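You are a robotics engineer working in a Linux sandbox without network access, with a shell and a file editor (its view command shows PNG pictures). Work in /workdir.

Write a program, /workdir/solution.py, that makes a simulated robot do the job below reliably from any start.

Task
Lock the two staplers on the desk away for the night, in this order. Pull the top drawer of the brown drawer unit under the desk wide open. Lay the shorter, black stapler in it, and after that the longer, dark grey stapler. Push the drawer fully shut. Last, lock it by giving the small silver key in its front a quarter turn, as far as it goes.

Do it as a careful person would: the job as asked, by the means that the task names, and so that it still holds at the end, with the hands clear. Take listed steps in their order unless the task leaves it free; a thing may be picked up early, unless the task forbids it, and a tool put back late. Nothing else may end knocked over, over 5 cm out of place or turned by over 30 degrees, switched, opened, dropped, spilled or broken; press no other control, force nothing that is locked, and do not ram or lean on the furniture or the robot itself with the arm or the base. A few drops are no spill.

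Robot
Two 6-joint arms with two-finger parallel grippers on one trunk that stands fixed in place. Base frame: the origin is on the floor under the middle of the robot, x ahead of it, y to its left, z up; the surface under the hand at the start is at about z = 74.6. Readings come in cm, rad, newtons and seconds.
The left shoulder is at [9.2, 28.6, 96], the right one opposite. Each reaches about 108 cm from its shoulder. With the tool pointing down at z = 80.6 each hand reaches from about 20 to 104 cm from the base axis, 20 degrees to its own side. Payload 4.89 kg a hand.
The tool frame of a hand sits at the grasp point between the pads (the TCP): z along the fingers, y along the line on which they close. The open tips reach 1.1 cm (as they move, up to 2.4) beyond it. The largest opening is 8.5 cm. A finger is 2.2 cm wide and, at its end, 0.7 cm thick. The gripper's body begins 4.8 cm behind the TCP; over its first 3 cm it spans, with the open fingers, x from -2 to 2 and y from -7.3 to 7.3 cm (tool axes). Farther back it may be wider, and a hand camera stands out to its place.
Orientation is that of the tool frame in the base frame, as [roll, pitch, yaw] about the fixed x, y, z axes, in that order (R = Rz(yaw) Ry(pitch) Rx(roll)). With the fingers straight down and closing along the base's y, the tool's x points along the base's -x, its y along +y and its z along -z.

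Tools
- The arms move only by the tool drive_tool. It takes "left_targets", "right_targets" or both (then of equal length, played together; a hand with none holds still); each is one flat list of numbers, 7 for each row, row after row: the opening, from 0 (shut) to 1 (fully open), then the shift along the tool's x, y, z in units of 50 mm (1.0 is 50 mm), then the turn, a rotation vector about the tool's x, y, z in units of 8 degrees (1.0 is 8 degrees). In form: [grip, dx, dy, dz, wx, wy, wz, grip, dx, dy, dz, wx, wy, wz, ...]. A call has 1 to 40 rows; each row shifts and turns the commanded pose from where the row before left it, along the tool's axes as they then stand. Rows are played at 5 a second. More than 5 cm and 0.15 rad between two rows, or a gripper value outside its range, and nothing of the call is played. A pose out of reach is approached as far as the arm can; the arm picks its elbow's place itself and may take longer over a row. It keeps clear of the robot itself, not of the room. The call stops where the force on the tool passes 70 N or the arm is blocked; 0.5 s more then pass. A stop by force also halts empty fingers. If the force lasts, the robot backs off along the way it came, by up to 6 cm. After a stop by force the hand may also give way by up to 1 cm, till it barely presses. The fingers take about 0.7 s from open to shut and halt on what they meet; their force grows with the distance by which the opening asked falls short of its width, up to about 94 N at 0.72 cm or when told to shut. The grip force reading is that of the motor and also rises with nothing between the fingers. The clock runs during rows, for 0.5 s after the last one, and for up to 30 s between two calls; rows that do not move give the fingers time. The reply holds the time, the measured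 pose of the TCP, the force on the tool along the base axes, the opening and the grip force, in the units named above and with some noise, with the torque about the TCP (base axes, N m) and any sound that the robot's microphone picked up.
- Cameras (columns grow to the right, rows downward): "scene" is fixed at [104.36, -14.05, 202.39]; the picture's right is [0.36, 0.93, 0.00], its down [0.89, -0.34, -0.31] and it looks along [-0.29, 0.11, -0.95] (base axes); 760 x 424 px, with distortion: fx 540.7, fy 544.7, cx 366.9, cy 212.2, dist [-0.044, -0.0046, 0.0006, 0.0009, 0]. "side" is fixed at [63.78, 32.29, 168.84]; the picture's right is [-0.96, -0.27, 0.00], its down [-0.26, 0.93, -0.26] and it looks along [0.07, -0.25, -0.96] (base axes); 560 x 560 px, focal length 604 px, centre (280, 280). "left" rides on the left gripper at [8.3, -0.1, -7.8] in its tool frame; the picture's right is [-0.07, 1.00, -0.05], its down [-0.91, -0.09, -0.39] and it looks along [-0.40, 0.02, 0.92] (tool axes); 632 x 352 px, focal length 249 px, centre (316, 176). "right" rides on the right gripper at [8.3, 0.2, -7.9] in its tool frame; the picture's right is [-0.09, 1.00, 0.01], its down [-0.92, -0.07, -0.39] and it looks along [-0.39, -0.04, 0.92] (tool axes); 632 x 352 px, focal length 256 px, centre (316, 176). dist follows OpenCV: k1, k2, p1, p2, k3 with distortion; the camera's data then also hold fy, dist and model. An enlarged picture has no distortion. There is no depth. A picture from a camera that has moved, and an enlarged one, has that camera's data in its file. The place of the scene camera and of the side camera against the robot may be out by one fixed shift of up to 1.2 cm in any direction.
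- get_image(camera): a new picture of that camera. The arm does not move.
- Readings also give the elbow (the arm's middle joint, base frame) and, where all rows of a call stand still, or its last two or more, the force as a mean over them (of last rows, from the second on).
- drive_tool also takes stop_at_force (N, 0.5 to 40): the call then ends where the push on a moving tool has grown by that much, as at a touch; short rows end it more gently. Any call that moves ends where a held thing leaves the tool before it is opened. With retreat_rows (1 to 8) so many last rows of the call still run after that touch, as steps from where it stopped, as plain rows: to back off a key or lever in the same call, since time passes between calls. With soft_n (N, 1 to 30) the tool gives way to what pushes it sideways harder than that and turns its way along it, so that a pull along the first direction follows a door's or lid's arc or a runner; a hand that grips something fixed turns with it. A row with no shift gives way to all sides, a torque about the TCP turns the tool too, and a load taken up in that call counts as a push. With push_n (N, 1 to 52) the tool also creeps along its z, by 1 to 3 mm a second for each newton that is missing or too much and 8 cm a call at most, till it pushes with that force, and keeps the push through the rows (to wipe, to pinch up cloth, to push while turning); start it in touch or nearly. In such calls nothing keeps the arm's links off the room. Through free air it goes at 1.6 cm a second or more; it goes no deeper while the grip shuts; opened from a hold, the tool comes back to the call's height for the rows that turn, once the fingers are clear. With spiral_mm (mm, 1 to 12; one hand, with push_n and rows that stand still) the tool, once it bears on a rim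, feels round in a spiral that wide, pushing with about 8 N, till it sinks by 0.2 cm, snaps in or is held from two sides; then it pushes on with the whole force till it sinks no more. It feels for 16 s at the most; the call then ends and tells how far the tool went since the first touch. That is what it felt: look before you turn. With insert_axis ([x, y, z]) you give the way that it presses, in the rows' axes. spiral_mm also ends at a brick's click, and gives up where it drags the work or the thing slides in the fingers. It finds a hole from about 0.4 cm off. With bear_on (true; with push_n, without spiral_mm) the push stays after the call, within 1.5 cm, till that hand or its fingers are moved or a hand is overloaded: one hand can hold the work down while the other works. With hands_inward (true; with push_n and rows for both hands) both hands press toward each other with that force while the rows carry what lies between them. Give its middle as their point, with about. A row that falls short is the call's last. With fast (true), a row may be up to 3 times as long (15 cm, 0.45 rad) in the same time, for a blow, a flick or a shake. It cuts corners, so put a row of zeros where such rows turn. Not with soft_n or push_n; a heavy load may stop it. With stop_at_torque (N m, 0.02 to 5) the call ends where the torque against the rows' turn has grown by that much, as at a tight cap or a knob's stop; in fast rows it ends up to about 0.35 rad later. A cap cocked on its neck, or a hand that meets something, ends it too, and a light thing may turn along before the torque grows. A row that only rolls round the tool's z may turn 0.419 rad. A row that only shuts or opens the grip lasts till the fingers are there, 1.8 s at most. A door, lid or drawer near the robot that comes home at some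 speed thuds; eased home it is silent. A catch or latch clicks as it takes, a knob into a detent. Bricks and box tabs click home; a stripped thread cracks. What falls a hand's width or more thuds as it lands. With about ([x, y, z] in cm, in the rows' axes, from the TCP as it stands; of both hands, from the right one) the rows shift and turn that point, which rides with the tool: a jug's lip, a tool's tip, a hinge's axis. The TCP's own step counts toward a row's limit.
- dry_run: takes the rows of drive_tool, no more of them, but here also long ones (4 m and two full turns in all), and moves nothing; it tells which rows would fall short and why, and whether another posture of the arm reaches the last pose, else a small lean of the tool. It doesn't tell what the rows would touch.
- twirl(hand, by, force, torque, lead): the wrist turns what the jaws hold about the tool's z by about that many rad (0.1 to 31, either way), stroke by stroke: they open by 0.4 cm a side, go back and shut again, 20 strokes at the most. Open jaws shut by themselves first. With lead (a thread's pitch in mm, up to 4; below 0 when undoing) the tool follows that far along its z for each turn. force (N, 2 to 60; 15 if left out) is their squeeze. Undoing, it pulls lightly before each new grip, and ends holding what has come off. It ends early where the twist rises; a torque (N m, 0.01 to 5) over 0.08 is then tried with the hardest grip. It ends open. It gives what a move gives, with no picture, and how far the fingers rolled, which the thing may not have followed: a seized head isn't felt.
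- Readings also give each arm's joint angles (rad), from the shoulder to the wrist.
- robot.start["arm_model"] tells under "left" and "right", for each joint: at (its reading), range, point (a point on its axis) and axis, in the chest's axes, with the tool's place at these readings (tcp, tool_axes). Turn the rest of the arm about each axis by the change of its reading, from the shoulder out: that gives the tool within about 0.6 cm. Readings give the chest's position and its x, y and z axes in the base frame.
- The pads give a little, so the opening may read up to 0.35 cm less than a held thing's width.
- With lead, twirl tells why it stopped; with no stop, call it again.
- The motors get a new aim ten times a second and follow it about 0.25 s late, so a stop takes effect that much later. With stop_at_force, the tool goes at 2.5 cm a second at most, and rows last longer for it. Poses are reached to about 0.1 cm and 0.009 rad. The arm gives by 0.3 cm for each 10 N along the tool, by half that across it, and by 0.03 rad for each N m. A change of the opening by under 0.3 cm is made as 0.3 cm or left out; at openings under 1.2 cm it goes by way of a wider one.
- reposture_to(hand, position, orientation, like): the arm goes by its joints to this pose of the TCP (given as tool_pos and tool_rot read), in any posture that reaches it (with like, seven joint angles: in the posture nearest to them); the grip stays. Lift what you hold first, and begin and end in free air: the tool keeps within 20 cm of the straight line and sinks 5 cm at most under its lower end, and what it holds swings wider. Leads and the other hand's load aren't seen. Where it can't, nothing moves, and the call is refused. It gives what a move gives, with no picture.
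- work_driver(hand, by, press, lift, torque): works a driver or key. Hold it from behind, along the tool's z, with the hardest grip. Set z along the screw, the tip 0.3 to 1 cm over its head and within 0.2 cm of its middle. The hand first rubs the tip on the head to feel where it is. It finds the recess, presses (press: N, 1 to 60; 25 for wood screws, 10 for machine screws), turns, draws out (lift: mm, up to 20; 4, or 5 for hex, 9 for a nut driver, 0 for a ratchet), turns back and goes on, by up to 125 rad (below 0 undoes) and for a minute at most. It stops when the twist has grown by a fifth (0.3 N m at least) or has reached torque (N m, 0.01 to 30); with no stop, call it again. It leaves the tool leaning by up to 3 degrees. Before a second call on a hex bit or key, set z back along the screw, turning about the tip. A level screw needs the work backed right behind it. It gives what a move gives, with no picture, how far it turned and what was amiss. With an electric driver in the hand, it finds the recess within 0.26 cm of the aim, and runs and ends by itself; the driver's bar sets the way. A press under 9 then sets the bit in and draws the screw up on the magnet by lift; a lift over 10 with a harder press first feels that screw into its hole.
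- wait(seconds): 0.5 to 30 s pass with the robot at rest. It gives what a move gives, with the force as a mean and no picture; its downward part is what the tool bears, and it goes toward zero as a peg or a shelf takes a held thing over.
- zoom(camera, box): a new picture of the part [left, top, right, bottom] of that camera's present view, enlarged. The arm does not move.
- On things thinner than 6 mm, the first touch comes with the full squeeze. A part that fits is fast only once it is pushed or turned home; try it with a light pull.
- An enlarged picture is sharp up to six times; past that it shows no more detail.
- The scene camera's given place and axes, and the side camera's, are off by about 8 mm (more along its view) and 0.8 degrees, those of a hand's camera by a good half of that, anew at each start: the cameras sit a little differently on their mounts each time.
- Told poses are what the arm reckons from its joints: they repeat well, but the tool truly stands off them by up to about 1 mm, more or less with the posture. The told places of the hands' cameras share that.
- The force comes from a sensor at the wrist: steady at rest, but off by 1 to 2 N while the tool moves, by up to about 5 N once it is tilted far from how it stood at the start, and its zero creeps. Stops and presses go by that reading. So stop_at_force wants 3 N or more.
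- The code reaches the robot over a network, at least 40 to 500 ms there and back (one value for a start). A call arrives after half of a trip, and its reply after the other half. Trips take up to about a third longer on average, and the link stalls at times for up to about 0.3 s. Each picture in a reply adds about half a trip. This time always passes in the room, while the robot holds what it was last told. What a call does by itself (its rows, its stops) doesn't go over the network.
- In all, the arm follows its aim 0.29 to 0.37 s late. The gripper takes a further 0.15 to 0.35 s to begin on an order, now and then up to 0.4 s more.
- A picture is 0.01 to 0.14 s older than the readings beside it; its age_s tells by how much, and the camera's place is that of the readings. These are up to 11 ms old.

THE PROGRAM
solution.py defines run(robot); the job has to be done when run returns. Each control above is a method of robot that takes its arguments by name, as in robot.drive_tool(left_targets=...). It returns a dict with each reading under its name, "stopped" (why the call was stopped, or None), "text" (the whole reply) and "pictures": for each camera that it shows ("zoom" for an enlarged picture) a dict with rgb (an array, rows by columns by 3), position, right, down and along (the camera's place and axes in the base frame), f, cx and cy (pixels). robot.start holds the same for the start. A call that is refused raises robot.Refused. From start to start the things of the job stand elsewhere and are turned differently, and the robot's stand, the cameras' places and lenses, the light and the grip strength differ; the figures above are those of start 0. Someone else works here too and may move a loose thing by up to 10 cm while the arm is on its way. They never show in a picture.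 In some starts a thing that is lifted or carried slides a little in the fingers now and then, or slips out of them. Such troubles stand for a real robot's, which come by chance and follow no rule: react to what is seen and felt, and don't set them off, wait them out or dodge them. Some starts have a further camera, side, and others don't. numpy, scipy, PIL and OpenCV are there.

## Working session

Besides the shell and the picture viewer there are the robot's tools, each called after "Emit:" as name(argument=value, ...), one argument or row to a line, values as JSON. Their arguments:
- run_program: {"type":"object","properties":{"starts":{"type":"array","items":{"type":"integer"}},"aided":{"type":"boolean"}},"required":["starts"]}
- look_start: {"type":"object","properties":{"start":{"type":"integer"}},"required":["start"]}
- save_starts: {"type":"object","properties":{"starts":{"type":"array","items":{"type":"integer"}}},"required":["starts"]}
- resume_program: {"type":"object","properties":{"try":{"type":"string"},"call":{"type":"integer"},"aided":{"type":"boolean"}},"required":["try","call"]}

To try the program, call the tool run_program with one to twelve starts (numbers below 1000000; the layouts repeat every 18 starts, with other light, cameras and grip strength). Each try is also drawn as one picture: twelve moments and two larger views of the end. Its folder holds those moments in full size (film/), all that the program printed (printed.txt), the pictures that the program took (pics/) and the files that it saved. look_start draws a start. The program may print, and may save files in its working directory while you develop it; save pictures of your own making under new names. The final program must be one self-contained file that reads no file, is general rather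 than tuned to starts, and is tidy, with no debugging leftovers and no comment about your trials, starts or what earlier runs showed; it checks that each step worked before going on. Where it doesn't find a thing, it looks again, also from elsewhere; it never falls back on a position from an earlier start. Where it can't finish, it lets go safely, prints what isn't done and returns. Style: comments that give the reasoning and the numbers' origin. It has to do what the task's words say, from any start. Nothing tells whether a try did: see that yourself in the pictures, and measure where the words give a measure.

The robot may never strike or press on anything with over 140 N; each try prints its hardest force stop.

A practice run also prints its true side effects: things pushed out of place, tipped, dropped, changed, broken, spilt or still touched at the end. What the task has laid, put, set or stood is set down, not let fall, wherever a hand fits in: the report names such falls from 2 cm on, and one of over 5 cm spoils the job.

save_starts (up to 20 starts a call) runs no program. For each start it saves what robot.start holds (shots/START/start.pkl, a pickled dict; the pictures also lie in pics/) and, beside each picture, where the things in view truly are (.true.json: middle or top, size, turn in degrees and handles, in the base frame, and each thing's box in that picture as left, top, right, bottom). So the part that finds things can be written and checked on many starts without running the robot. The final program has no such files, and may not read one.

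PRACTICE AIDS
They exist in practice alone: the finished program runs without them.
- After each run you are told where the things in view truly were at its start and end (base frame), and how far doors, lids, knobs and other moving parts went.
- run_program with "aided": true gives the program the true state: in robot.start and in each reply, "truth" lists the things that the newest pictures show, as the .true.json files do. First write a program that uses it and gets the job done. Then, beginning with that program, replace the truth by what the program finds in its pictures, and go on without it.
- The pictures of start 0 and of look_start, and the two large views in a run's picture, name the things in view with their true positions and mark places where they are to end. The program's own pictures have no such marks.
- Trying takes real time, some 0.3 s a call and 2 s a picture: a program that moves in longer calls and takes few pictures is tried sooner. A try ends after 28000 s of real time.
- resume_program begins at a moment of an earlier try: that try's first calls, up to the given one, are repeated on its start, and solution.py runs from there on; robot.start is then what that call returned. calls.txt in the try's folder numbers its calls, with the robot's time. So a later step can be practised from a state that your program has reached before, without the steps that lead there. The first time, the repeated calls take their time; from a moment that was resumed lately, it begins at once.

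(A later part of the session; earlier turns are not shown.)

View /workdir/runs/014_start7007/film.png

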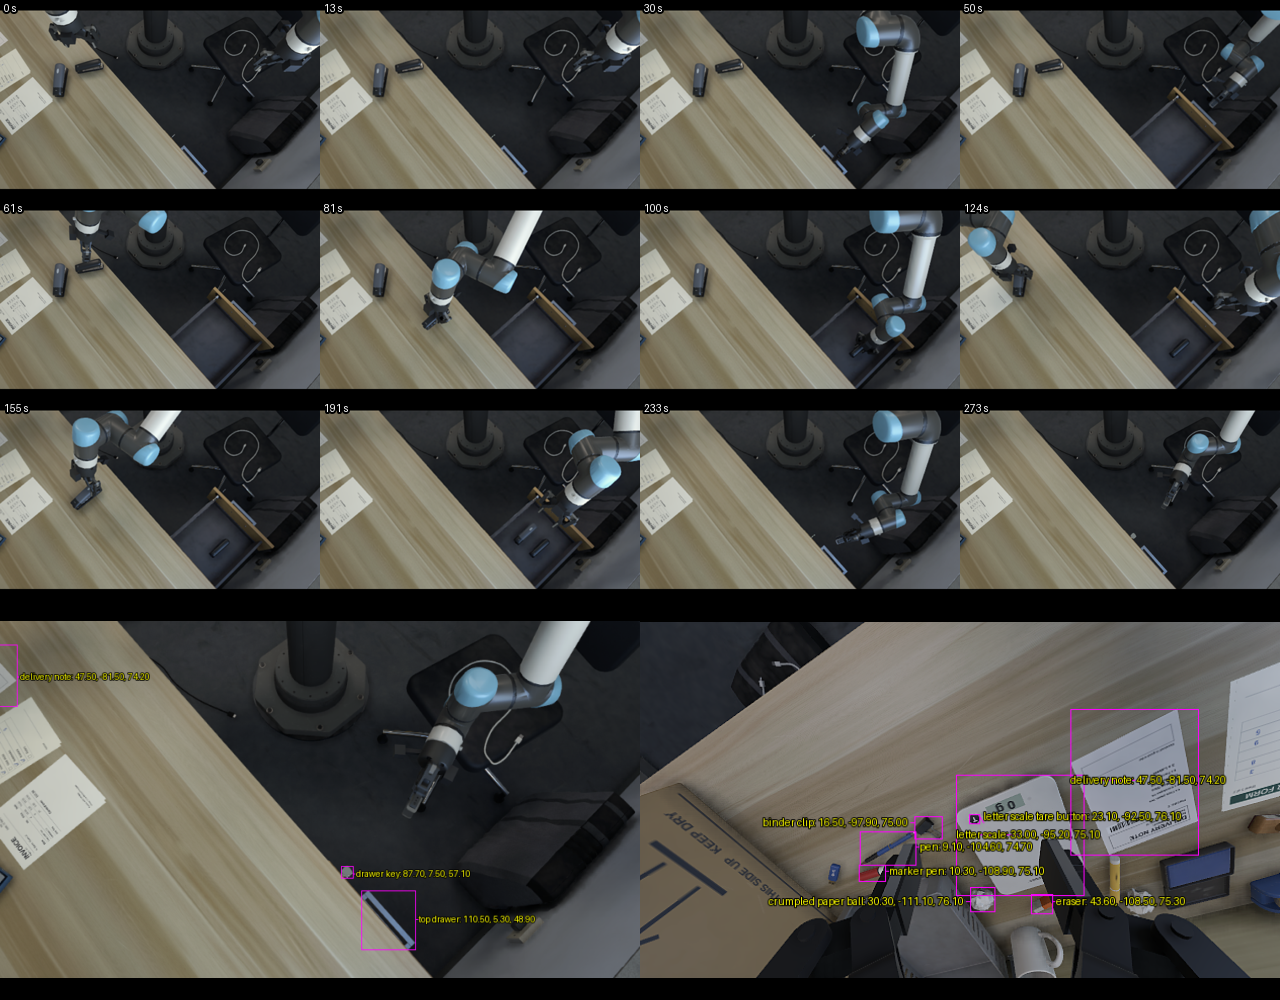

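Emit:
run_program(
  starts=[7011,7012,7013,7014,7015,7016,7017,7018,7019],
)

```text
start 7011: the program ran to its end; ended at 206 s after 97 calls; force stops 0; side effects: none; picture: runs/015_start7011/film.png
truly, at the start (base frame, cm): top drawer middle [76.3, 80.5, 49.9], slid to 0.0 (shut 0.0, open 35.0); black stapler middle [73.1, 50.2, 76.8], turned -9.0 degrees; grey stapler middle [63.4, 13.2, 76.8], turned -142.0 degrees; drawer key middle [58.7, 65.9, 58.1], turned to 0.0 degrees (shut 0.0, open 90.0); grey stapler lever middle [63.9, 12.6, 79.6], turned to -0.0 degrees (shut 0.0, open 10.0); grey stapler release button middle [59.1, 18.7, 76.8], slid to -0.0 (shut 0.0, open 0.3); black stapler lever middle [73.2, 50.6, 79.4], turned to -0.0 degrees (shut 0.0, open 12.0); black stapler magazine middle [73.0, 49.9, 78.4], turned to 0.0 degrees (shut 0.0, open 8.0); black stapler tray middle [73.3, 51.3, 77.9], slid to 0.02 (shut 0.0, open 8.2); black stapler release button middle [72.1, 44.3, 76.8], slid to -0.0 (shut 0.0, open 0.3)
truly, at the end (base frame, cm): top drawer middle [76.3, 80.5, 49.9], slid to 0.0 (shut 0.0, open 35.0); black stapler middle [76.2, 85.0, 48.8], turned -92.0 degrees; grey stapler middle [75.1, 75.0, 48.8], turned -92.0 degrees; drawer key middle [58.7, 65.8, 58.1], turned to 90.0 degrees (shut 0.0, open 90.0); lock bar middle [61.7, 63.6, 37.5], slid to 0.47 (shut 0.0, open 0.6); grey stapler lever middle [75.8, 74.9, 51.6], turned to -0.0 degrees (shut 0.0, open 10.0); black stapler magazine middle [75.9, 85.1, 50.4], turned to 0.0 degrees (shut 0.0, open 8.0); black stapler lever middle [76.7, 85.0, 51.4], turned to -0.0 degrees (shut 0.0, open 12.0); middle drawer middle [76.3, 80.5, 34.9], slid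 to 0.0 (shut 0.0, open 35.0)
truly, parts that move: top drawer slides from 0 (shut) to 350 (open) mm: 0 at the start, 0 to 350 on the way, 0 at the end; drawer key turns from 0 (shut) to 90 (open) degrees: 0 at the start, 0 to 90 on the way, 90 at the end; grey stapler lever turns from 0 (shut) to 10 (open) degrees: -0 at the start, -0 to -0 on the way, -0 at the end; grey stapler release button slides from 0 (shut) to 3 (open) mm: -0 at the start, -0 to -0 on the way, -0 at the end; black stapler lever turns from 0 (shut) to 12 (open) degrees: -0 at the start, -0 to -0 on the way, -0 at the end; black stapler magazine turns from 0 (shut) to 8 (open) degrees: 0 at the start, 0 to 0 on the way, 0 at the end; black stapler tray slides from 0 (shut) to 82 (open) mm: 0.2 at the start, 0.2 to 0.2 on the way, 0.2 at the end; black stapler release button slides from 0 (shut) to 3 (open) mm: -0 at the start, -0 to -0 on the way, -0 at the end
Done: both staplers lie in the top drawer, which is shut and locked.

start 7012: the program ran to its end; ended at 255 s after 95 calls; force stops 0; side effects: none; picture: runs/015_start7012/film.png
truly, at the start (base frame, cm): top drawer middle [102.8, 20.9, 49.0], slid to 0.0 (shut 0.0, open 35.0); black stapler middle [50.4, -35.7, 75.9], turned -136.0 degrees; grey stapler middle [63.2, -29.3, 75.9], turned 105.0 degrees; drawer key middle [80.0, 19.4, 57.2], turned to 0.0 degrees (shut 0.0, open 90.0); grey stapler lever middle [62.4, -29.5, 78.7], turned to -0.0 degrees (shut 0.0, open 10.0); grey stapler magazine middle [63.5, -29.2, 77.5], turned to 0.0 degrees (shut 0.0, open 6.0); grey stapler tray middle [62.1, -29.6, 77.0], slid to 0.02 (shut 0.0, open 8.2); black stapler release button middle [46.2, -31.4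, 75.8], slid to -0.0 (shut 0.0, open 0.3); black stapler lever middle [50.7, -36.0, 78.5], turned to -0.0 degrees (shut 0.0, open 12.0); black stapler magazine middle [50.1, -35.5, 77.5], turned to 0.0 degrees (shut 0.0, open 8.0)
truly, at the end (base frame, cm): top drawer middle [102.8, 20.9, 49.0], slid to 0.0 (shut 0.0, open 35.0); black stapler middle [105.5, 24.2, 47.9], turned -129.0 degrees; grey stapler middle [99.1, 16.5, 47.9], turned 52.0 degrees; drawer key middle [80.0, 19.3, 57.1], turned to 90.0 degrees (shut 0.0, open 90.0); letter scale tare button middle [32.6, -89.9, 76.2], slid to -0.0 (shut 0.0, open 0.2); binder clip middle [26.9, -96.3, 75.1], turned -109.0 degrees; letter scale middle [42.7, -91.0, 75.2], turned -129.0 degrees; pen middle [20.7, -104.1, 74.8], turned -121.0 degrees; delivery note middle [54.8, -75.0, 74.3], its own corners [[50.2, -63.1, 74.3], [42.0, -75.4, 74.3], [59.5, -87.0, 74.3], [67.6, -74.7, 74.3]], 100% lying open; marker pen middle [22.6, -108.2, 75.2], turned -133.0 degrees; crumpled paper ball middle [42.7, -107.0, 76.2], turned -129.0 degrees; grey stapler lever middle [98.5, 17.0, 50.7], turned to -0.0 degrees (shut 0.0, open 10.0)
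truly, parts that move: top drawer slides from 0 (shut) to 350 (open) mm: 0 at the start, 0 to 350 on the way, 0 at the end; drawer key turns from 0 (shut) to 90 (open) degrees: 0 at the start, 0 to 90 on the way, 90 at the end; grey stapler lever turns from 0 (shut) to 10 (open) degrees: -0 at the start, -0 to -0 on the way, -0 at the end; grey stapler magazine turns from 0 (shut) to 6 (open) degrees: 0 at the start, 0 to 0 on the way, 0 at the end; grey stapler tray slides from 0 (shut) to 82 (open) mm: 0.2 at the start, 0.2 to 0.2 on the way, 0.2 at the end; black stapler release button slides from 0 (shut) to 3 (open) mm: -0 at the start, -0 to -0 on the way, -0 at the end; black stapler lever turns from 0 (shut) to 12 (open) degrees: -0 at the start, -0 to -0 on the way, -0 at the end; black stapler magazine turns from 0 (shut) to 8 (open) degrees: 0 at the start, 0 to 0 on the way, 0 at the end
Done: both staplers lie in the top drawer, which is shut and locked.

start 7013: the program ran to its end; ended at 346 s after 128 calls; force stops 0; side effects: none; picture: runs/015_start7013/film.png
truly, at the start (base frame, cm): top drawer middle [105.4, 6.8, 48.9], slid to 0.0 (shut 0.0, open 35.0); black stapler middle [84.1, -44.7, 75.9], turned 163.0 degrees; grey stapler middle [49.2, -48.2, 75.9], turned -24.0 degrees; drawer key middle [82.6, 8.0, 57.2], turned to 0.0 degrees (shut 0.0, open 90.0); grey stapler lever middle [49.6, -47.5, 78.7], turned to -0.0 degrees (shut 0.0, open 10.0); grey stapler tray middle [49.7, -47.2, 77.0], slid to 0.02 (shut 0.0, open 8.2); black stapler lever middle [84.0, -45.1, 78.5], turned to -0.0 degrees (shut 0.0, open 12.0); invoice bottom sheet middle [73.6, -55.5, 74.3], its own corners [[70.5, -43.0, 74.3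], [60.8, -54.1, 74.3], [76.7, -67.9, 74.3], [86.4, -56.8, 74.3]], 100% lying open; invoice top sheet middle [74.1, -55.4, 74.3], its own corners [[71.3, -42.8, 74.3], [61.3, -53.7, 74.3], [76.8, -67.9, 74.3], [86.8, -57.0, 74.3]], 100% lying open
truly, at the end (base frame, cm): top drawer middle [105.4, 6.8, 48.9], slid to 0.02 (shut 0.0, open 35.0); black stapler middle [108.2, 10.2, 47.9], turned 45.0 degrees; drawer key middle [82.5, 8.0, 57.1], turned to 90.0 degrees (shut 0.0, open 90.0); letter scale tare button middle [22.4, -94.8, 76.2], slid to -0.0 (shut 0.0, open 0.2); binder clip middle [16.0, -100.5, 75.1], turned -116.0 degrees; letter scale middle [32.4, -97.1, 75.2], turned -136.0 degrees; pen middle [8.9, -107.5, 74.8], turned -128.0 degrees; delivery note middle [46.3, -82.7, 74.3], its own corners [[43.1, -70.3, 74.3], [33.5, -81.5, 74.3], [49.4, -95.2, 74.3], [59.1, -83.9, 74.3]], 100% lying open; marker pen middle [10.3, -111.7, 75.2], turned -140.0 degrees; crumpled paper ball middle [30.4, -113.0, 76.2], turned -136.0 degrees; eraser middle [43.6, -109.9, 74.9], turned -121.0 degrees
truly, parts that move: top drawer slides from 0 (shut) to 350 (open) mm: 0 at the start, 0 to 350 on the way, 0.2 at the end; drawer key turns from 0 (shut) to 90 (open) degrees: 0 at the start, 0 to 90 on the way, 90 at the end; grey stapler lever turns from 0 (shut) to 10 (open) degrees: -0 at the start, -0 to -0 on the way, -0 at the end; grey stapler tray slides from 0 (shut) to 82 (open) mm: 0.2 at the start, 0.2 to 0.2 on the way, 0.2 at the end; black stapler lever turns from 0 (shut) to 12 (open) degrees: -0 at the start, -0 to -0 on the way, -0 at the end; letter scale tare button slides from 0 (shut) to 2 (open) mm: -0 at the start, -0 to -0 on the way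, -0 at the end; middle drawer slides from 0 (shut) to 350 (open) mm: 0 at the start, 0 to 0 on the way, 0 at the end; black stapler tray slides from 0 (shut) to 82 (open) mm: 0.2 at the start, 0.2 to 0.2 on the way, 0.2 at the end
Done: both staplers lie in the top drawer, which is shut and locked.

start 7014: the program ran to its end; ended at 287 s after 114 calls; force stops 0; side effects: none; picture: runs/015_start7014/film.png
truly, at the start (base frame, cm): top drawer middle [111.8, 15.6, 49.8], slid to 0.0 (shut 0.0, open 35.0); black stapler middle [95.2, -12.4, 76.8], turned 35.0 degrees; grey stapler middle [53.9, -43.9, 76.8], turned 11.0 degrees; drawer key middle [89.0, 15.0, 58.1], turned to 0.0 degrees (shut 0.0, open 90.0); grey stapler lever middle [53.7, -43.1, 79.5], turned to -0.0 degrees (shut 0.0, open 10.0); grey stapler tray middle [53.7, -42.7, 77.8], slid to 0.02 (shut 0.0, open 8.2); black stapler lever middle [94.9, -12.1, 79.3], turned to -0.0 degrees (shut 0.0, open 12.0); black stapler tray middle [94.5, -11.5, 77.8], slid to 0.02 (shut 0.0, open 8.2); black stapler magazine middle [95.4, -12.7, 78.3], turned to 0.0 degrees (shut 0.0, open 8.0)
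truly, at the end (base frame, cm): top drawer middle [111.8, 15.6, 49.8], slid to 0.0 (shut 0.0, open 35.0); black stapler middle [114.6, 18.9, 48.8], turned 49.0 degrees; grey stapler middle [110.1, 9.6, 48.8], turned 49.0 degrees; drawer key middle [88.9, 15.0, 58.0], turned to 90.0 degrees (shut 0.0, open 90.0); letter scale tare button middle [37.2, -92.3, 77.1], slid to -0.0 (shut 0.0, open 0.2); binder clip middle [31.3, -98.4, 76.0], turned -111.0 degrees; letter scale middle [47.3, -93.7, 76.1], turned -131.0 degrees; pen middle [24.8, -106.0, 75.7], turned -123.0 degrees; marker pen middle [26.5, -110.1, 76.1], turned -135.0 degrees; delivery note middle [60.0, -78.3, 75.2], its own corners [[55.9, -66.1, 75.2], [47.2, -78.1, 75.2], [64.2, -90.5, 75.2], [72.9, -78.5, 75.2]], 100% lying open; lock bar middle [90.0, 11.4, 37.4], slid to 0.47 (shut 0.0, open 0.6)
truly, parts that move: top drawer slides from 0 (shut) to 350 (open) mm: 0 at the start, 0 to 350 on the way, 0 at the end; drawer key turns from 0 (shut) to 90 (open) degrees: 0 at the start, 0 to 90 on the way, 90 at the end; grey stapler lever turns from 0 (shut) to 10 (open) degrees: -0 at the start, -0 to -0 on the way, -0 at the end; grey stapler tray slides from 0 (shut) to 82 (open) mm: 0.2 at the start, 0.2 to 0.2 on the way, 0.2 at the end; black stapler lever turns from 0 (shut) to 12 (open) degrees: -0 at the start, -0 to 0.2 on the way, -0 at the end; black stapler tray slides from 0 (shut) to 82 (open) mm: 0.2 at the start, 0.2 to 0.2 on the way, 0.2 at the end; black stapler magazine turns from 0 (shut) to 8 (open) degrees: 0 at the start, 0 to 0.1 on the way, 0 at the end; middle drawer slides from 0 (shut) to 350 (open) mm: 0 at the start, 0 to 0 on the way, 0 at the end
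Done: both staplers lie in the top drawer, which is shut and locked.

start 7015: the program ran to its end; ended at 282 s after 131 calls; force stops 0; side effects: none; picture: runs/015_start7015/film.png
truly, at the start (base frame, cm): top drawer middle [108.7, 4.2, 49.1], slid to 0.0 (shut 0.0, open 35.0); black stapler middle [87.8, -34.0, 76.0], turned 127.0 degrees; grey stapler middle [46.2, -49.1, 76.0], turned -9.0 degrees; drawer key middle [85.9, 5.5, 57.3], turned to 0.0 degrees (shut 0.0, open 90.0); grey stapler lever middle [46.3, -48.4, 78.8], turned to -0.0 degrees (shut 0.0, open 10.0)
truly, at the end (base frame, cm): top drawer middle [108.7, 4.2, 49.1], slid to 0.02 (shut 0.0, open 35.0); black stapler middle [111.6, 7.3, 48.0], turned 44.0 degrees; grey stapler middle [104.6, 0.4, 48.0], turned 45.0 degrees; drawer key middle [85.8, 5.4, 57.3], turned to 90.0 degrees (shut 0.0, open 90.0); letter scale tare button middle [25.3, -97.2, 76.3], slid to -0.0 (shut 0.0, open 0.2); binder clip middle [19.0, -102.8, 75.3], turned -116.0 degrees; letter scale middle [35.3, -99.5, 75.3], turned -136.0 degrees; pen middle [11.8, -109.8, 74.9], turned -128.0 degrees; marker pen middle [13.2, -114.1, 75.3], turned -140.0 degrees; delivery note middle [49.2, -85.1, 74.4], its own corners [[46.1, -72.7, 74.4], [36.4, -83.9, 74.4], [52.4, -97.6, 74.4], [62.0, -86.4, 74.4]], 100% lying open; crumpled paper ball middle [33.3, -115.4, 76.4], turned -136.0 degrees; grey stapler lever middle [104.0, 0.9, 50.8], turned to -0.0 degrees (shut 0.0, open 10.0)
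truly, parts that move: top drawer slides from 0 (shut) to 350 (open) mm: 0 at the start, 0 to 343.2 on the way, 0.2 at the end; drawer key turns from 0 (shut) to 90 (open) degrees: 0 at the start, 0 to 90 on the way, 90 at the end; grey stapler lever turns from 0 (shut) to 10 (open) degrees: -0 at the start, -0 to -0 on the way, -0 at the end; middle drawer slides from 0 (shut) to 350 (open) mm: 0 at the start, 0 to 0 on the way, 0 at the end; black stapler lever turns from 0 (shut) to 12 (open) degrees: -0 at the start, -0 to -0 on the way, -0 at the end; black stapler magazine turns from 0 (shut) to 8 (open) degrees: 0 at the start, 0 to 0 on the way, 0 at the end; black stapler tray slides from 0 (shut) to 82 (open) mm: 0.2 at the start, 0.2 to 0.2 on the way, 0.2 at the end; desk lamp switch slides from 0 (shut) to 2 (open) mm: -0 at the start, -0 to -0 on the way, -0 at the end
The grey stapler has slipped out of the fingers: looking for it.
Done: both staplers lie in the top drawer, which is shut and locked.

start 7016: the program ran to its end; ended at 282 s after 139 calls; force stops 0; side effects: none; picture: runs/015_start7016/film.png
truly, at the start (base frame, cm): top drawer middle [103.5, 19.1, 49.3], slid to 0.0 (shut 0.0, open 35.0); black stapler middle [87.8, -9.7, 76.2], turned -150.0 degrees; grey stapler middle [63.0, -33.9, 76.2], turned 134.0 degrees; drawer key middle [80.7, 17.9, 57.5], turned to 0.0 degrees (shut 0.0, open 90.0); grey stapler lever middle [62.4, -34.5, 79.0], turned to -0.0 degrees (shut 0.0, open 10.0); black stapler release button middle [84.8, -4.5, 76.1], slid to -0.0 (shut 0.0, open 0.3); black stapler lever middle [88.0, -10.1, 78.8], turned to -0.0 degrees (shut 0.0, open 12.0)
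truly, at the end (base frame, cm): top drawer middle [103.5, 19.1, 49.3], slid to 0.0 (shut 0.0, open 35.0); black stapler middle [106.0, 22.9, 48.2], turned -129.0 degrees; drawer key middle [80.7, 17.9, 57.5], turned to 90.0 degrees (shut 0.0, open 90.0); letter scale tare button middle [31.8, -90.7, 76.5], slid to -0.0 (shut 0.0, open 0.2); binder clip middle [26.1, -97.0, 75.5], turned -109.0 degrees; letter scale middle [42.0, -91.9, 75.5], turned -129.0 degrees; pen middle [19.8, -104.8, 75.1], turned -121.0 degrees; delivery note middle [54.3, -76.2, 74.6], its own corners [[49.8, -64.1, 74.6], [41.4, -76.3, 74.6], [58.7, -88.2, 74.6], [67.1, -76.0, 74.6]], 100% lying open; marker pen middle [21.6, -108.9, 75.5], turned -133.0 degrees; crumpled paper ball middle [41.8, -108.0, 76.5], turned -129.0 degrees; lock bar middle [81.8, 14.3, 36.9], slid to 0.47 (shut 0.0, open 0.6)
truly, parts that move: top drawer slides from 0 (shut) to 350 (open) mm: 0 at the start, 0 to 350 on the way, 0 at the end; drawer key turns from 0 (shut) to 90 (open) degrees: 0 at the start, 0 to 90 on the way, 90 at the end; grey stapler lever turns from 0 (shut) to 10 (open) degrees: -0 at the start, -0 to 4.6 on the way, -0 at the end; black stapler release button slides from 0 (shut) to 3 (open) mm: -0 at the start, -0 to -0 on the way, -0 at the end; black stapler lever turns from 0 (shut) to 12 (open) degrees: -0 at the start, -0 to -0 on the way, -0 at the end; middle drawer slides from 0 (shut) to 350 (open) mm: 0 at the start, 0 to 0 on the way, 0 at the end; grey stapler release button slides from 0 (shut) to 3 (open) mm: -0 at the start, -0 to -0 on the way, -0 at the end; letter scale tare button slides from 0 (shut) to 2 (open) mm: -0 at the start, -0 to -0 on the way, -0 at the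 end
The black stapler has slipped out of the fingers: looking for it.
The grey stapler has slid in the fingers: putting it down to grip it afresh.
The grey stapler has slipped out of the fingers: looking for it.
Done: both staplers lie in the top drawer, which is shut and locked.

start 7017: the program ran to its end; ended at 236 s after 133 calls; force stops 0; side effects: none; picture: runs/015_start7017/film.png
truly, at the start (base frame, cm): top drawer middle [59.7, 87.7, 50.3], slid to 0.0 (shut 0.0, open 35.0); black stapler middle [57.1, 50.9, 77.3], turned 0.0 degrees; grey stapler middle [58.1, 18.3, 77.3], turned -114.0 degrees; drawer key middle [44.2, 70.9, 58.6], turned to 0.0 degrees (shut 0.0, open 90.0); black stapler lever middle [57.1, 51.4, 79.8], turned to -0.0 degrees (shut 0.0, open 12.0); black stapler magazine middle [57.1, 50.6, 78.8], turned to 0.0 degrees (shut 0.0, open 8.0); black stapler tray middle [57.1, 52.1, 78.3], slid to 0.02 (shut 0.0, open 8.2); black stapler release button middle [57.2, 44.9, 77.2], slid to -0.0 (shut 0.0, open 0.3); grey stapler lever middle [58.8, 18.0, 80.0], turned to -0.0 degrees (shut 0.0, open 10.0); grey stapler release button middle [51.7, 21.1, 77.2], slid to -0.0 (shut 0.0, open 0.3)
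truly, at the end (base frame, cm): top drawer middle [59.7, 87.7, 50.3], slid to 0.01 (shut 0.0, open 35.0); black stapler middle [58.0, 97.1, 49.3], turned -132.0 degrees; grey stapler middle [60.2, 82.2, 49.3], turned -85.0 degrees; drawer key middle [44.2, 70.8, 58.5], turned to 90.0 degrees (shut 0.0, open 90.0); lock bar middle [47.6, 69.1, 37.9], slid to 0.47 (shut 0.0, open 0.6)
truly, parts that move: top drawer slides from 0 (shut) to 350 (open) mm: 0 at the start, 0 to 350 on the way, 0.1 at the end; drawer key turns from 0 (shut) to 90 (open) degrees: 0 at the start, 0 to 90 on the way, 90 at the end; black stapler lever turns from 0 (shut) to 12 (open) degrees: -0 at the start, -0 to 2.7 on the way, -0 at the end; black stapler magazine turns from 0 (shut) to 8 (open) degrees: 0 at the start, 0 to 2.7 on the way, 0 at the end; black stapler tray slides from 0 (shut) to 82 (open) mm: 0.2 at the start, 0 to 0.2 on the way, 0.1 at the end; black stapler release button slides from 0 (shut) to 3 (open) mm: -0 at the start, -0 to -0 on the way, -0 at the end; grey stapler lever turns from 0 (shut) to 10 (open) degrees: -0 at the start, -0 to 0.8 on the way, -0 at the end; grey stapler release button slides from 0 (shut) to 3 (open) mm: -0 at the start, -0 to -0 on the way, -0 at the end
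The black stapler has slipped out of the fingers: looking for it.
The black stapler has slipped out of the fingers: looking for it.
The grey stapler has slid in the fingers: putting it down to grip it afresh.
Done: both staplers lie in the top drawer, which is shut and locked.

start 7018: the program ran to its end; ended at 258 s after 113 calls; force stops 0; side effects: none; picture: runs/015_start7018/film.png
truly, at the start (base frame, cm): top drawer middle [109.8, 9.8, 49.1], slid to 0.0 (shut 0.0, open 35.0); black stapler middle [68.5, -19.3, 76.1], turned -68.0 degrees; grey stapler middle [40.5, -42.8, 76.1], turned 33.0 degrees; drawer key middle [87.0, 11.4, 57.4], turned to 0.0 degrees (shut 0.0, open 90.0); black stapler lever middle [68.9, -19.1, 78.6], turned to -0.0 degrees (shut 0.0, open 12.0); black stapler magazine middle [68.2, -19.4, 77.6], turned to 0.0 degrees (shut 0.0, open 8.0); black stapler tray middle [69.5, -18.9, 77.1], slid to 0.02 (shut 0.0, open 8.2); black stapler release button middle [62.9, -21.5, 76.0], slid to -0.0 (shut 0.0, open 0.3); grey stapler lever middle [40.1, -42.1, 78.8], turned to -0.0 degrees (shut 0.0, open 10.0)
truly, at the end (base frame, cm): top drawer middle [109.8, 9.8, 49.1], slid to 0.01 (shut 0.0, open 35.0); black stapler middle [112.8, 12.9, 48.1], turned -136.0 degrees; grey stapler middle [105.4, 6.1, 48.1], turned 44.0 degrees; drawer key middle [86.9, 11.4, 57.3], turned to 90.0 degrees (shut 0.0, open 90.0); letter scale tare button middle [25.1, -90.4, 76.4], slid to -0.0 (shut 0.0, open 0.2); binder clip middle [18.7, -96.0, 75.3], turned -116.0 degrees; letter scale middle [35.0, -92.9, 75.4], turned -136.0 degrees; pen middle [11.5, -102.9, 74.9], turned -128.0 degrees; delivery note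 middle [49.2, -78.7, 74.5], its own corners [[46.2, -66.2, 74.5], [36.4, -77.3, 74.5], [52.2, -91.2, 74.5], [62.0, -80.1, 74.5]], 100% lying open; marker pen middle [12.8, -107.2, 75.4], turned -140.0 degrees; crumpled paper ball middle [32.9, -108.8, 76.4], turned -136.0 degrees; eraser middle [46.0, -105.9, 75.1], turned -121.0 degrees; grey stapler lever middle [104.8, 6.7, 50.8], turned to -0.0 degrees (shut 0.0, open 10.0); grey stapler tray middle [104.6, 7.0, 49.1], slid to 0.02 (shut 0.0, open 8.2)
truly, parts that move: top drawer slides from 0 (shut) to 350 (open) mm: 0 at the start, 0 to 350 on the way, 0.1 at the end; drawer key turns from 0 (shut) to 90 (open) degrees: 0 at the start, 0 to 90 on the way, 90 at the end; black stapler lever turns from 0 (shut) to 12 (open) degrees: -0 at the start, -0 to -0 on the way, -0 at the end; black stapler magazine turns from 0 (shut) to 8 (open) degrees: 0 at the start, 0 to 0 on the way, 0 at the end; black stapler tray slides from 0 (shut) to 82 (open) mm: 0.2 at the start, 0.2 to 0.2 on the way, 0.2 at the end; black stapler release button slides from 0 (shut) to 3 (open) mm: -0 at the start, -0 to -0 on the way, -0 at the end; grey stapler lever turns from 0 (shut) to 10 (open) degrees: -0 at the start, -0 to 0.1 on the way, -0 at the end; letter scale tare button slides from 0 (shut) to 2 (open) mm: -0 at the start, -0 to -0 on the way, -0 at the end
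Done: both staplers lie in the top drawer, which is shut and locked.

start 7019: the program ran to its end; ended at 306 s after 145 calls; force stops 0; side effects: none; picture: runs/015_start7019/film.png
truly, at the start (base frame, cm): top drawer middle [113.7, 25.2, 50.2], slid to 0.0 (shut 0.0, open 35.0); black stapler middle [68.7, -33.1, 77.2], turned -35.0 degrees; grey stapler middle [62.4, -46.4, 77.2], turned 141.0 degrees; drawer key middle [90.9, 23.5, 58.5], turned to 0.0 degrees (shut 0.0, open 90.0); black stapler lever middle [69.0, -32.8, 79.7], turned to -0.0 degrees (shut 0.0, open 12.0); black stapler tray middle [69.4, -32.2, 78.2], slid to 0.02 (shut 0.0, open 8.2); grey stapler release button middle [66.8, -40.9, 77.1], slid to -0.0 (shut 0.0, open 0.3); grey stapler lever middle [62.0, -47.0, 79.9], turned to -0.0 degrees (shut 0.0, open 10.0)
truly, at the end (base frame, cm): top drawer middle [113.7, 25.2, 50.2], slid to 0.0 (shut 0.0, open 35.0); black stapler middle [116.0, 28.9, 49.2], turned 52.0 degrees; grey stapler middle [109.1, 21.9, 49.2], turned -128.0 degrees; drawer key middle [90.9, 23.5, 58.4], turned to 90.0 degrees (shut 0.0, open 90.0); letter scale tare button middle [44.5, -86.2, 77.5], slid to -0.0 (shut 0.0, open 0.2); letter scale middle [54.7, -87.2, 76.5], turned -128.0 degrees; pen middle [32.8, -100.5, 76.0], turned -120.0 degrees; marker pen middle [34.7, -104.6, 76.5], turned -132.0 degrees; delivery note middle [66.6, -71.1, 75.6], its own corners [[61.9, -59.2, 75.6], [53.8, -71.6, 75.6], [71.4, -83.1, 75.6], [79.5, -70.7, 75.6]], 100% lying open; grey stapler lever middle [109.8, 21.4, 51.9], turned to -0.0 degrees (shut 0.0, open 10.0)
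truly, parts that move: top drawer slides from 0 (shut) to 350 (open) mm: 0 at the start, 0 to 350 on the way, 0 at the end; drawer key turns from 0 (shut) to 90 (open) degrees: 0 at the start, 0 to 90 on the way, 90 at the end; black stapler lever turns from 0 (shut) to 12 (open) degrees: -0 at the start, -0 to 0.3 on the way, -0 at the end; black stapler tray slides from 0 (shut) to 82 (open) mm: 0.2 at the start, 0.2 to 0.2 on the way, 0.2 at the end; grey stapler release button slides from 0 (shut) to 3 (open) mm: -0 at the start, -0 to -0 on the way, -0 at the end; grey stapler lever turns from 0 (shut) to 10 (open) degrees: -0 at the start, -0 to 0.3 on the way, -0 at the end; middle drawer slides from 0 (shut) to 350 (open) mm: 0 at the start, 0 to 0 on the way, 0 at the end; black stapler release button slides from 0 (shut) to 3 (open) mm: -0 at the start, -0 to -0 on the way, -0 at the end
The grey stapler has slipped out of the fingers: looking for it.
Done: both staplers lie in the top drawer, which is shut and locked.
```

View /workdir/runs/015_start7013/film.png

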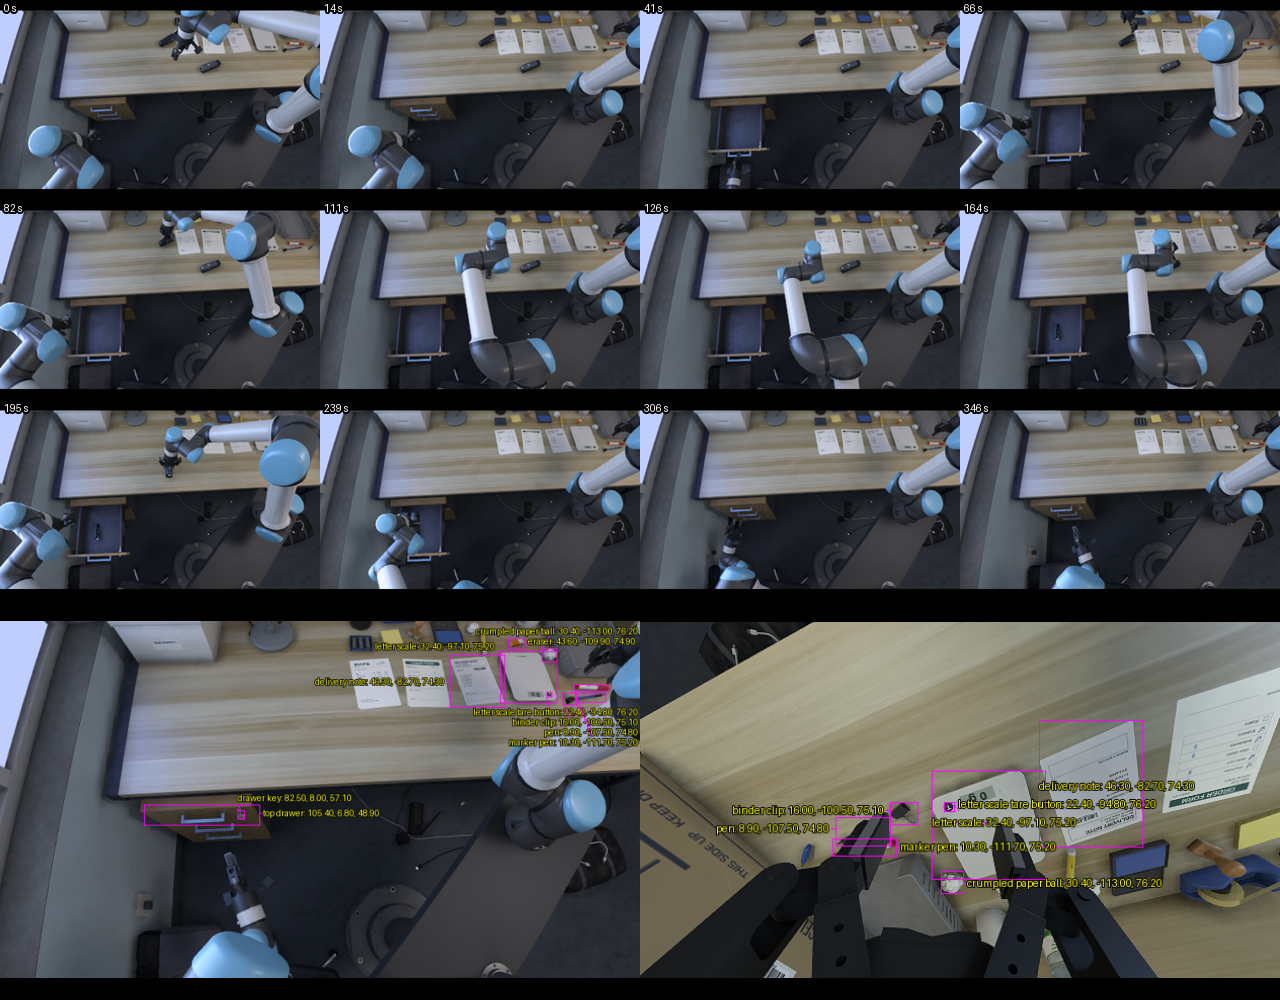

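View /workdir/runs/015_start7016/film.png

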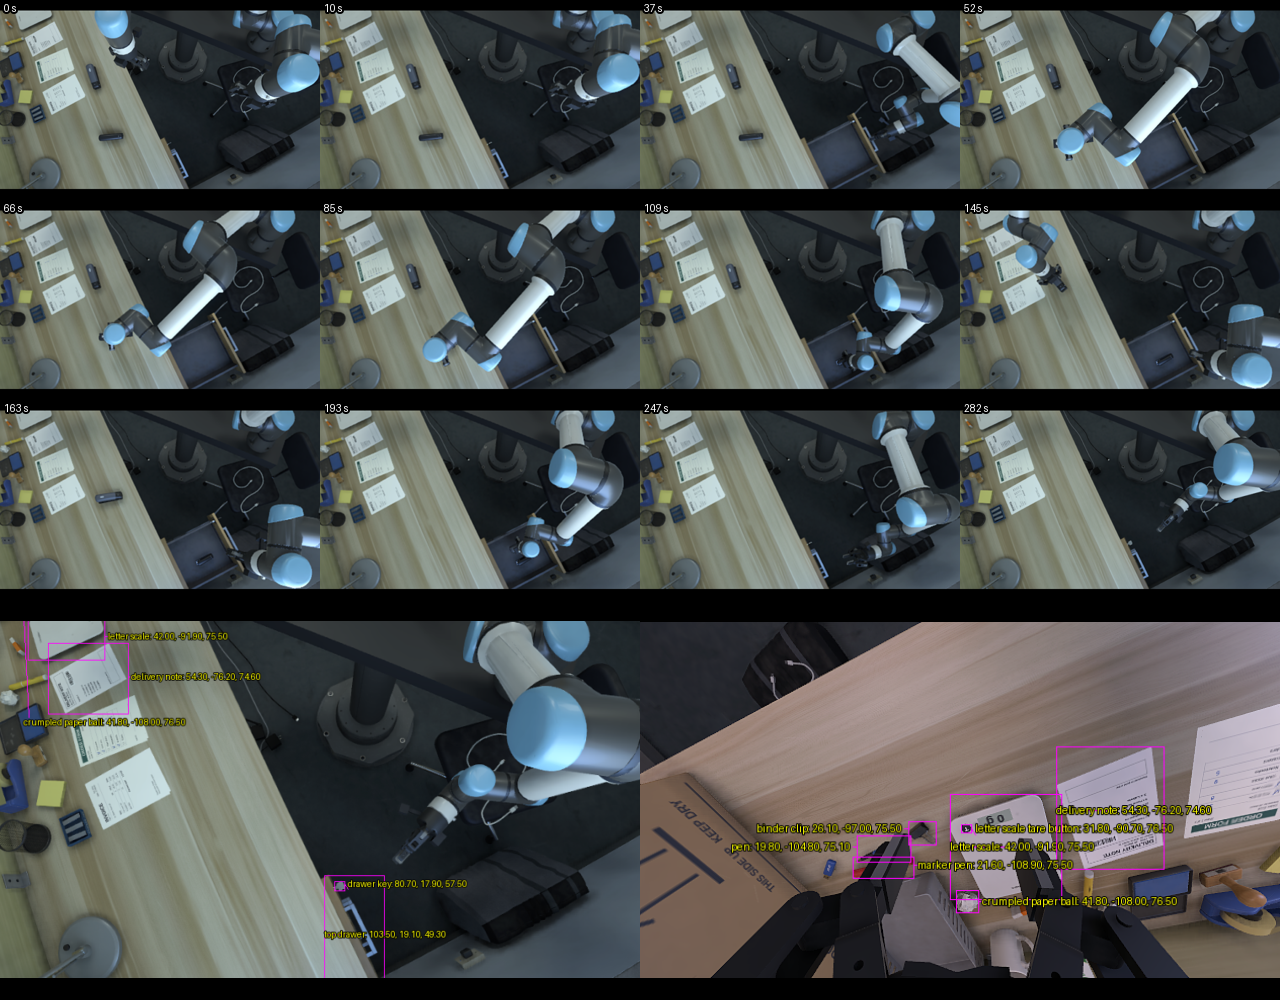

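```bash
cd /workdir; wc solution.py; ls runs | tail -25; for s in 7004 7016 7017; do echo == $s; cat runs/*_start$s/printed.txt; done
```

```text
 1626 10068 81545 solution.py
011_start99
013_start105
013_start16
013_start3
013_start31
013_start32
013_start4003
014_start7002
014_start7003
014_start7004
014_start7005
014_start7006
014_start7007
014_start7008
014_start7009
014_start7010
015_start7011
015_start7012
015_start7013
015_start7014
015_start7015
015_start7016
015_start7017
015_start7018
015_start7019
== 7004
The black stapler has slipped out of the fingers: looking for it.
Done: both staplers lie in the top drawer, which is shut and locked.
== 7016
The black stapler has slipped out of the fingers: looking for it.
The grey stapler has slid in the fingers: putting it down to grip it afresh.
The grey stapler has slipped out of the fingers: looking for it.
Done: both staplers lie in the top drawer, which is shut and locked.
== 7017
The black stapler has slipped out of the fingers: looking for it.
The black stapler has slipped out of the fingers: looking for it.
The grey stapler has slid in the fingers: putting it down to grip it afresh.
Done: both staplers lie in the top drawer, which is shut and locked.
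```

```bash
cd /workdir; for s in 7013 7016 7004 7017; do echo == $s; ls runs/*_start$s; ls runs/*_start$s/pics | grep png | tr '\n' ' '; echo; done; echo; cat runs/014_start7004/calls.txt | cut -c1-200 | head -80
```

```text
== 7013
calls.txt
film
film.png
pics
printed.txt
solution.py
000_left.png 000_right.png 000_scene.png 000_side.png 001_scene.png 002_right.png 003_left.png 004_side.png 005_left.png 006_scene.png 007_right.png 008_left.png 009_side.png 013_left.png 017_left.png 020_left.png 031_left.png 038_scene.png 039_side.png 040_right.png 043_right.png 045_right.png 061_scene.png 062_side.png 063_left.png 066_left.png 068_left.png 086_left.png 091_right.png 106_left.png 108_left.png 111_left.png 127_left.png 129_left.png 137_left.png 144_left.png 145_zoom.png 147_left.png 148_zoom.png 150_left.png 151_zoom.png 
== 7016
calls.txt
film
film.png
pics
printed.txt
solution.py
000_left.png 000_right.png 000_scene.png 000_side.png 001_scene.png 002_right.png 003_left.png 004_side.png 005_left.png 006_scene.png 007_right.png 008_left.png 009_side.png 013_left.png 017_left.png 020_left.png 030_left.png 037_scene.png 038_side.png 039_left.png 041_scene.png 042_side.png 043_left.png 046_left.png 048_left.png 057_scene.png 058_right.png 059_left.png 060_side.png 063_scene.png 064_side.png 065_left.png 067_left.png 070_left.png 085_right.png 090_right.png 093_right.png 095_right.png 105_scene.png 106_right.png 107_left.png 108_side.png 113_left.png 116_left.png 118_left.png 134_left.png 136_left.png 145_left.png 152_left.png 153_zoom.png 155_left.png 156_zoom.png 158_left.png 159_zoom.png 
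== 7004
calls.txt
film
film.png
pics
printed.txt
solution.py
000_left.png 000_right.png 000_scene.png 000_side.png 001_scene.png 002_right.png 003_left.png 004_side.png 005_left.png 006_scene.png 007_right.png 008_left.png 009_side.png 013_left.png 017_left.png 020_left.png 031_left.png 038_scene.png 039_side.png 040_left.png 043_left.png 045_left.png 054_scene.png 055_right.png 056_left.png 057_side.png 061_scene.png 062_side.png 063_left.png 066_left.png 068_left.png 083_left.png 086_left.png 088_left.png 106_left.png 108_left.png 117_left.png 124_left.png 125_zoom.png 127_left.png 129_zoom.png 131_left.png 132_zoom.png 
== 7017
calls.txt
film
film.png
pics
printed.txt
solution.py
000_left.png 000_right.png 000_scene.png 000_side.png 001_scene.png 002_right.png 003_left.png 004_side.png 005_left.png 006_scene.png 007_right.png 008_left.png 009_side.png 013_left.png 017_left.png 020_left.png 030_left.png 037_scene.png 038_side.png 039_left.png 042_left.png 044_left.png 053_scene.png 054_right.png 055_left.png 056_side.png 060_scene.png 061_side.png 062_left.png 064_left.png 067_left.png 078_scene.png 079_right.png 080_left.png 081_side.png 084_left.png 085_zoom.png 088_left.png 090_left.png 093_left.png 106_left.png 108_left.png 110_left.png 128_left.png 130_left.png 139_left.png 144_left.png 145_zoom.png 147_left.png 148_zoom.png 150_left.png 151_zoom.png 

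1 0.2 s get_image
2 0.6 s get_image
3 1.0 s get_image
4 1.4 s get_image
5 2.0 s get_image
6 2.8 s get_image
7 3.3 s get_image
8 3.8 s get_image
9 4.4 s get_image
10 12.4 s drive_tool
11 15.5 s drive_tool
12 15.8 s get_image
13 17.9 s drive_tool
14 22.1 s drive_tool
15 22.4 s get_image
16 24.4 s drive_tool
17 24.6 s get_image
18 27.7 s drive_tool
19 30.0 s drive_tool
20 32.7 s drive_tool
21 37.7 s drive_tool
22 41.2 s drive_tool
23 42.9 s drive_tool
24 44.8 s drive_tool
25 45.1 s get_image
26 46.6 s drive_tool
27 48.5 s drive_tool
28 52.4 s drive_tool
29 58.8 s drive_tool
30 59.1 s get_image
31 59.5 s get_image
32 60.8 s get_image
33 66.6 s drive_tool
34 66.9 s get_image
35 70.5 s drive_tool
36 70.8 s get_image
37 72.9 s drive_tool
38 74.0 s drive_tool
39 75.9 s drive_tool
40 78.0 s drive_tool
41 79.6 s drive_tool
42 81.2 s drive_tool
43 81.5 s get_image
44 82.0 s get_image
45 82.5 s get_image
46 83.0 s get_image
47 85.8 s drive_tool
48 87.7 s drive_tool
49 88.0 s get_image
50 88.6 s get_image
51 89.8 s get_image
52 94.1 s drive_tool
53 94.4 s get_image
54 98.1 s drive_tool
55 98.4 s get_image
56 100.7 s drive_tool
57 101.9 s drive_tool
58 104.8 s drive_tool
59 108.9 s drive_tool
60 112.5 s drive_tool
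61 120.1 s drive_tool
62 121.6 s drive_tool
63 125.6 s drive_tool
64 127.4 s drive_tool
65 132.8 s drive_tool
66 133.1 s get_image
67 136.8 s drive_tool
68 137.2 s get_image
69 140.7 s drive_tool
70 141.0 s get_image
71 143.1 s drive_tool
72 144.3 s drive_tool
73 146.8 s drive_tool
74 150.4 s drive_tool
75 153.9 s drive_tool
76 157.8 s drive_tool
77 161.3 s drive_tool
78 168.4 s drive_tool
79 170.1 s drive_tool
80 174.1 s drive_tool
```

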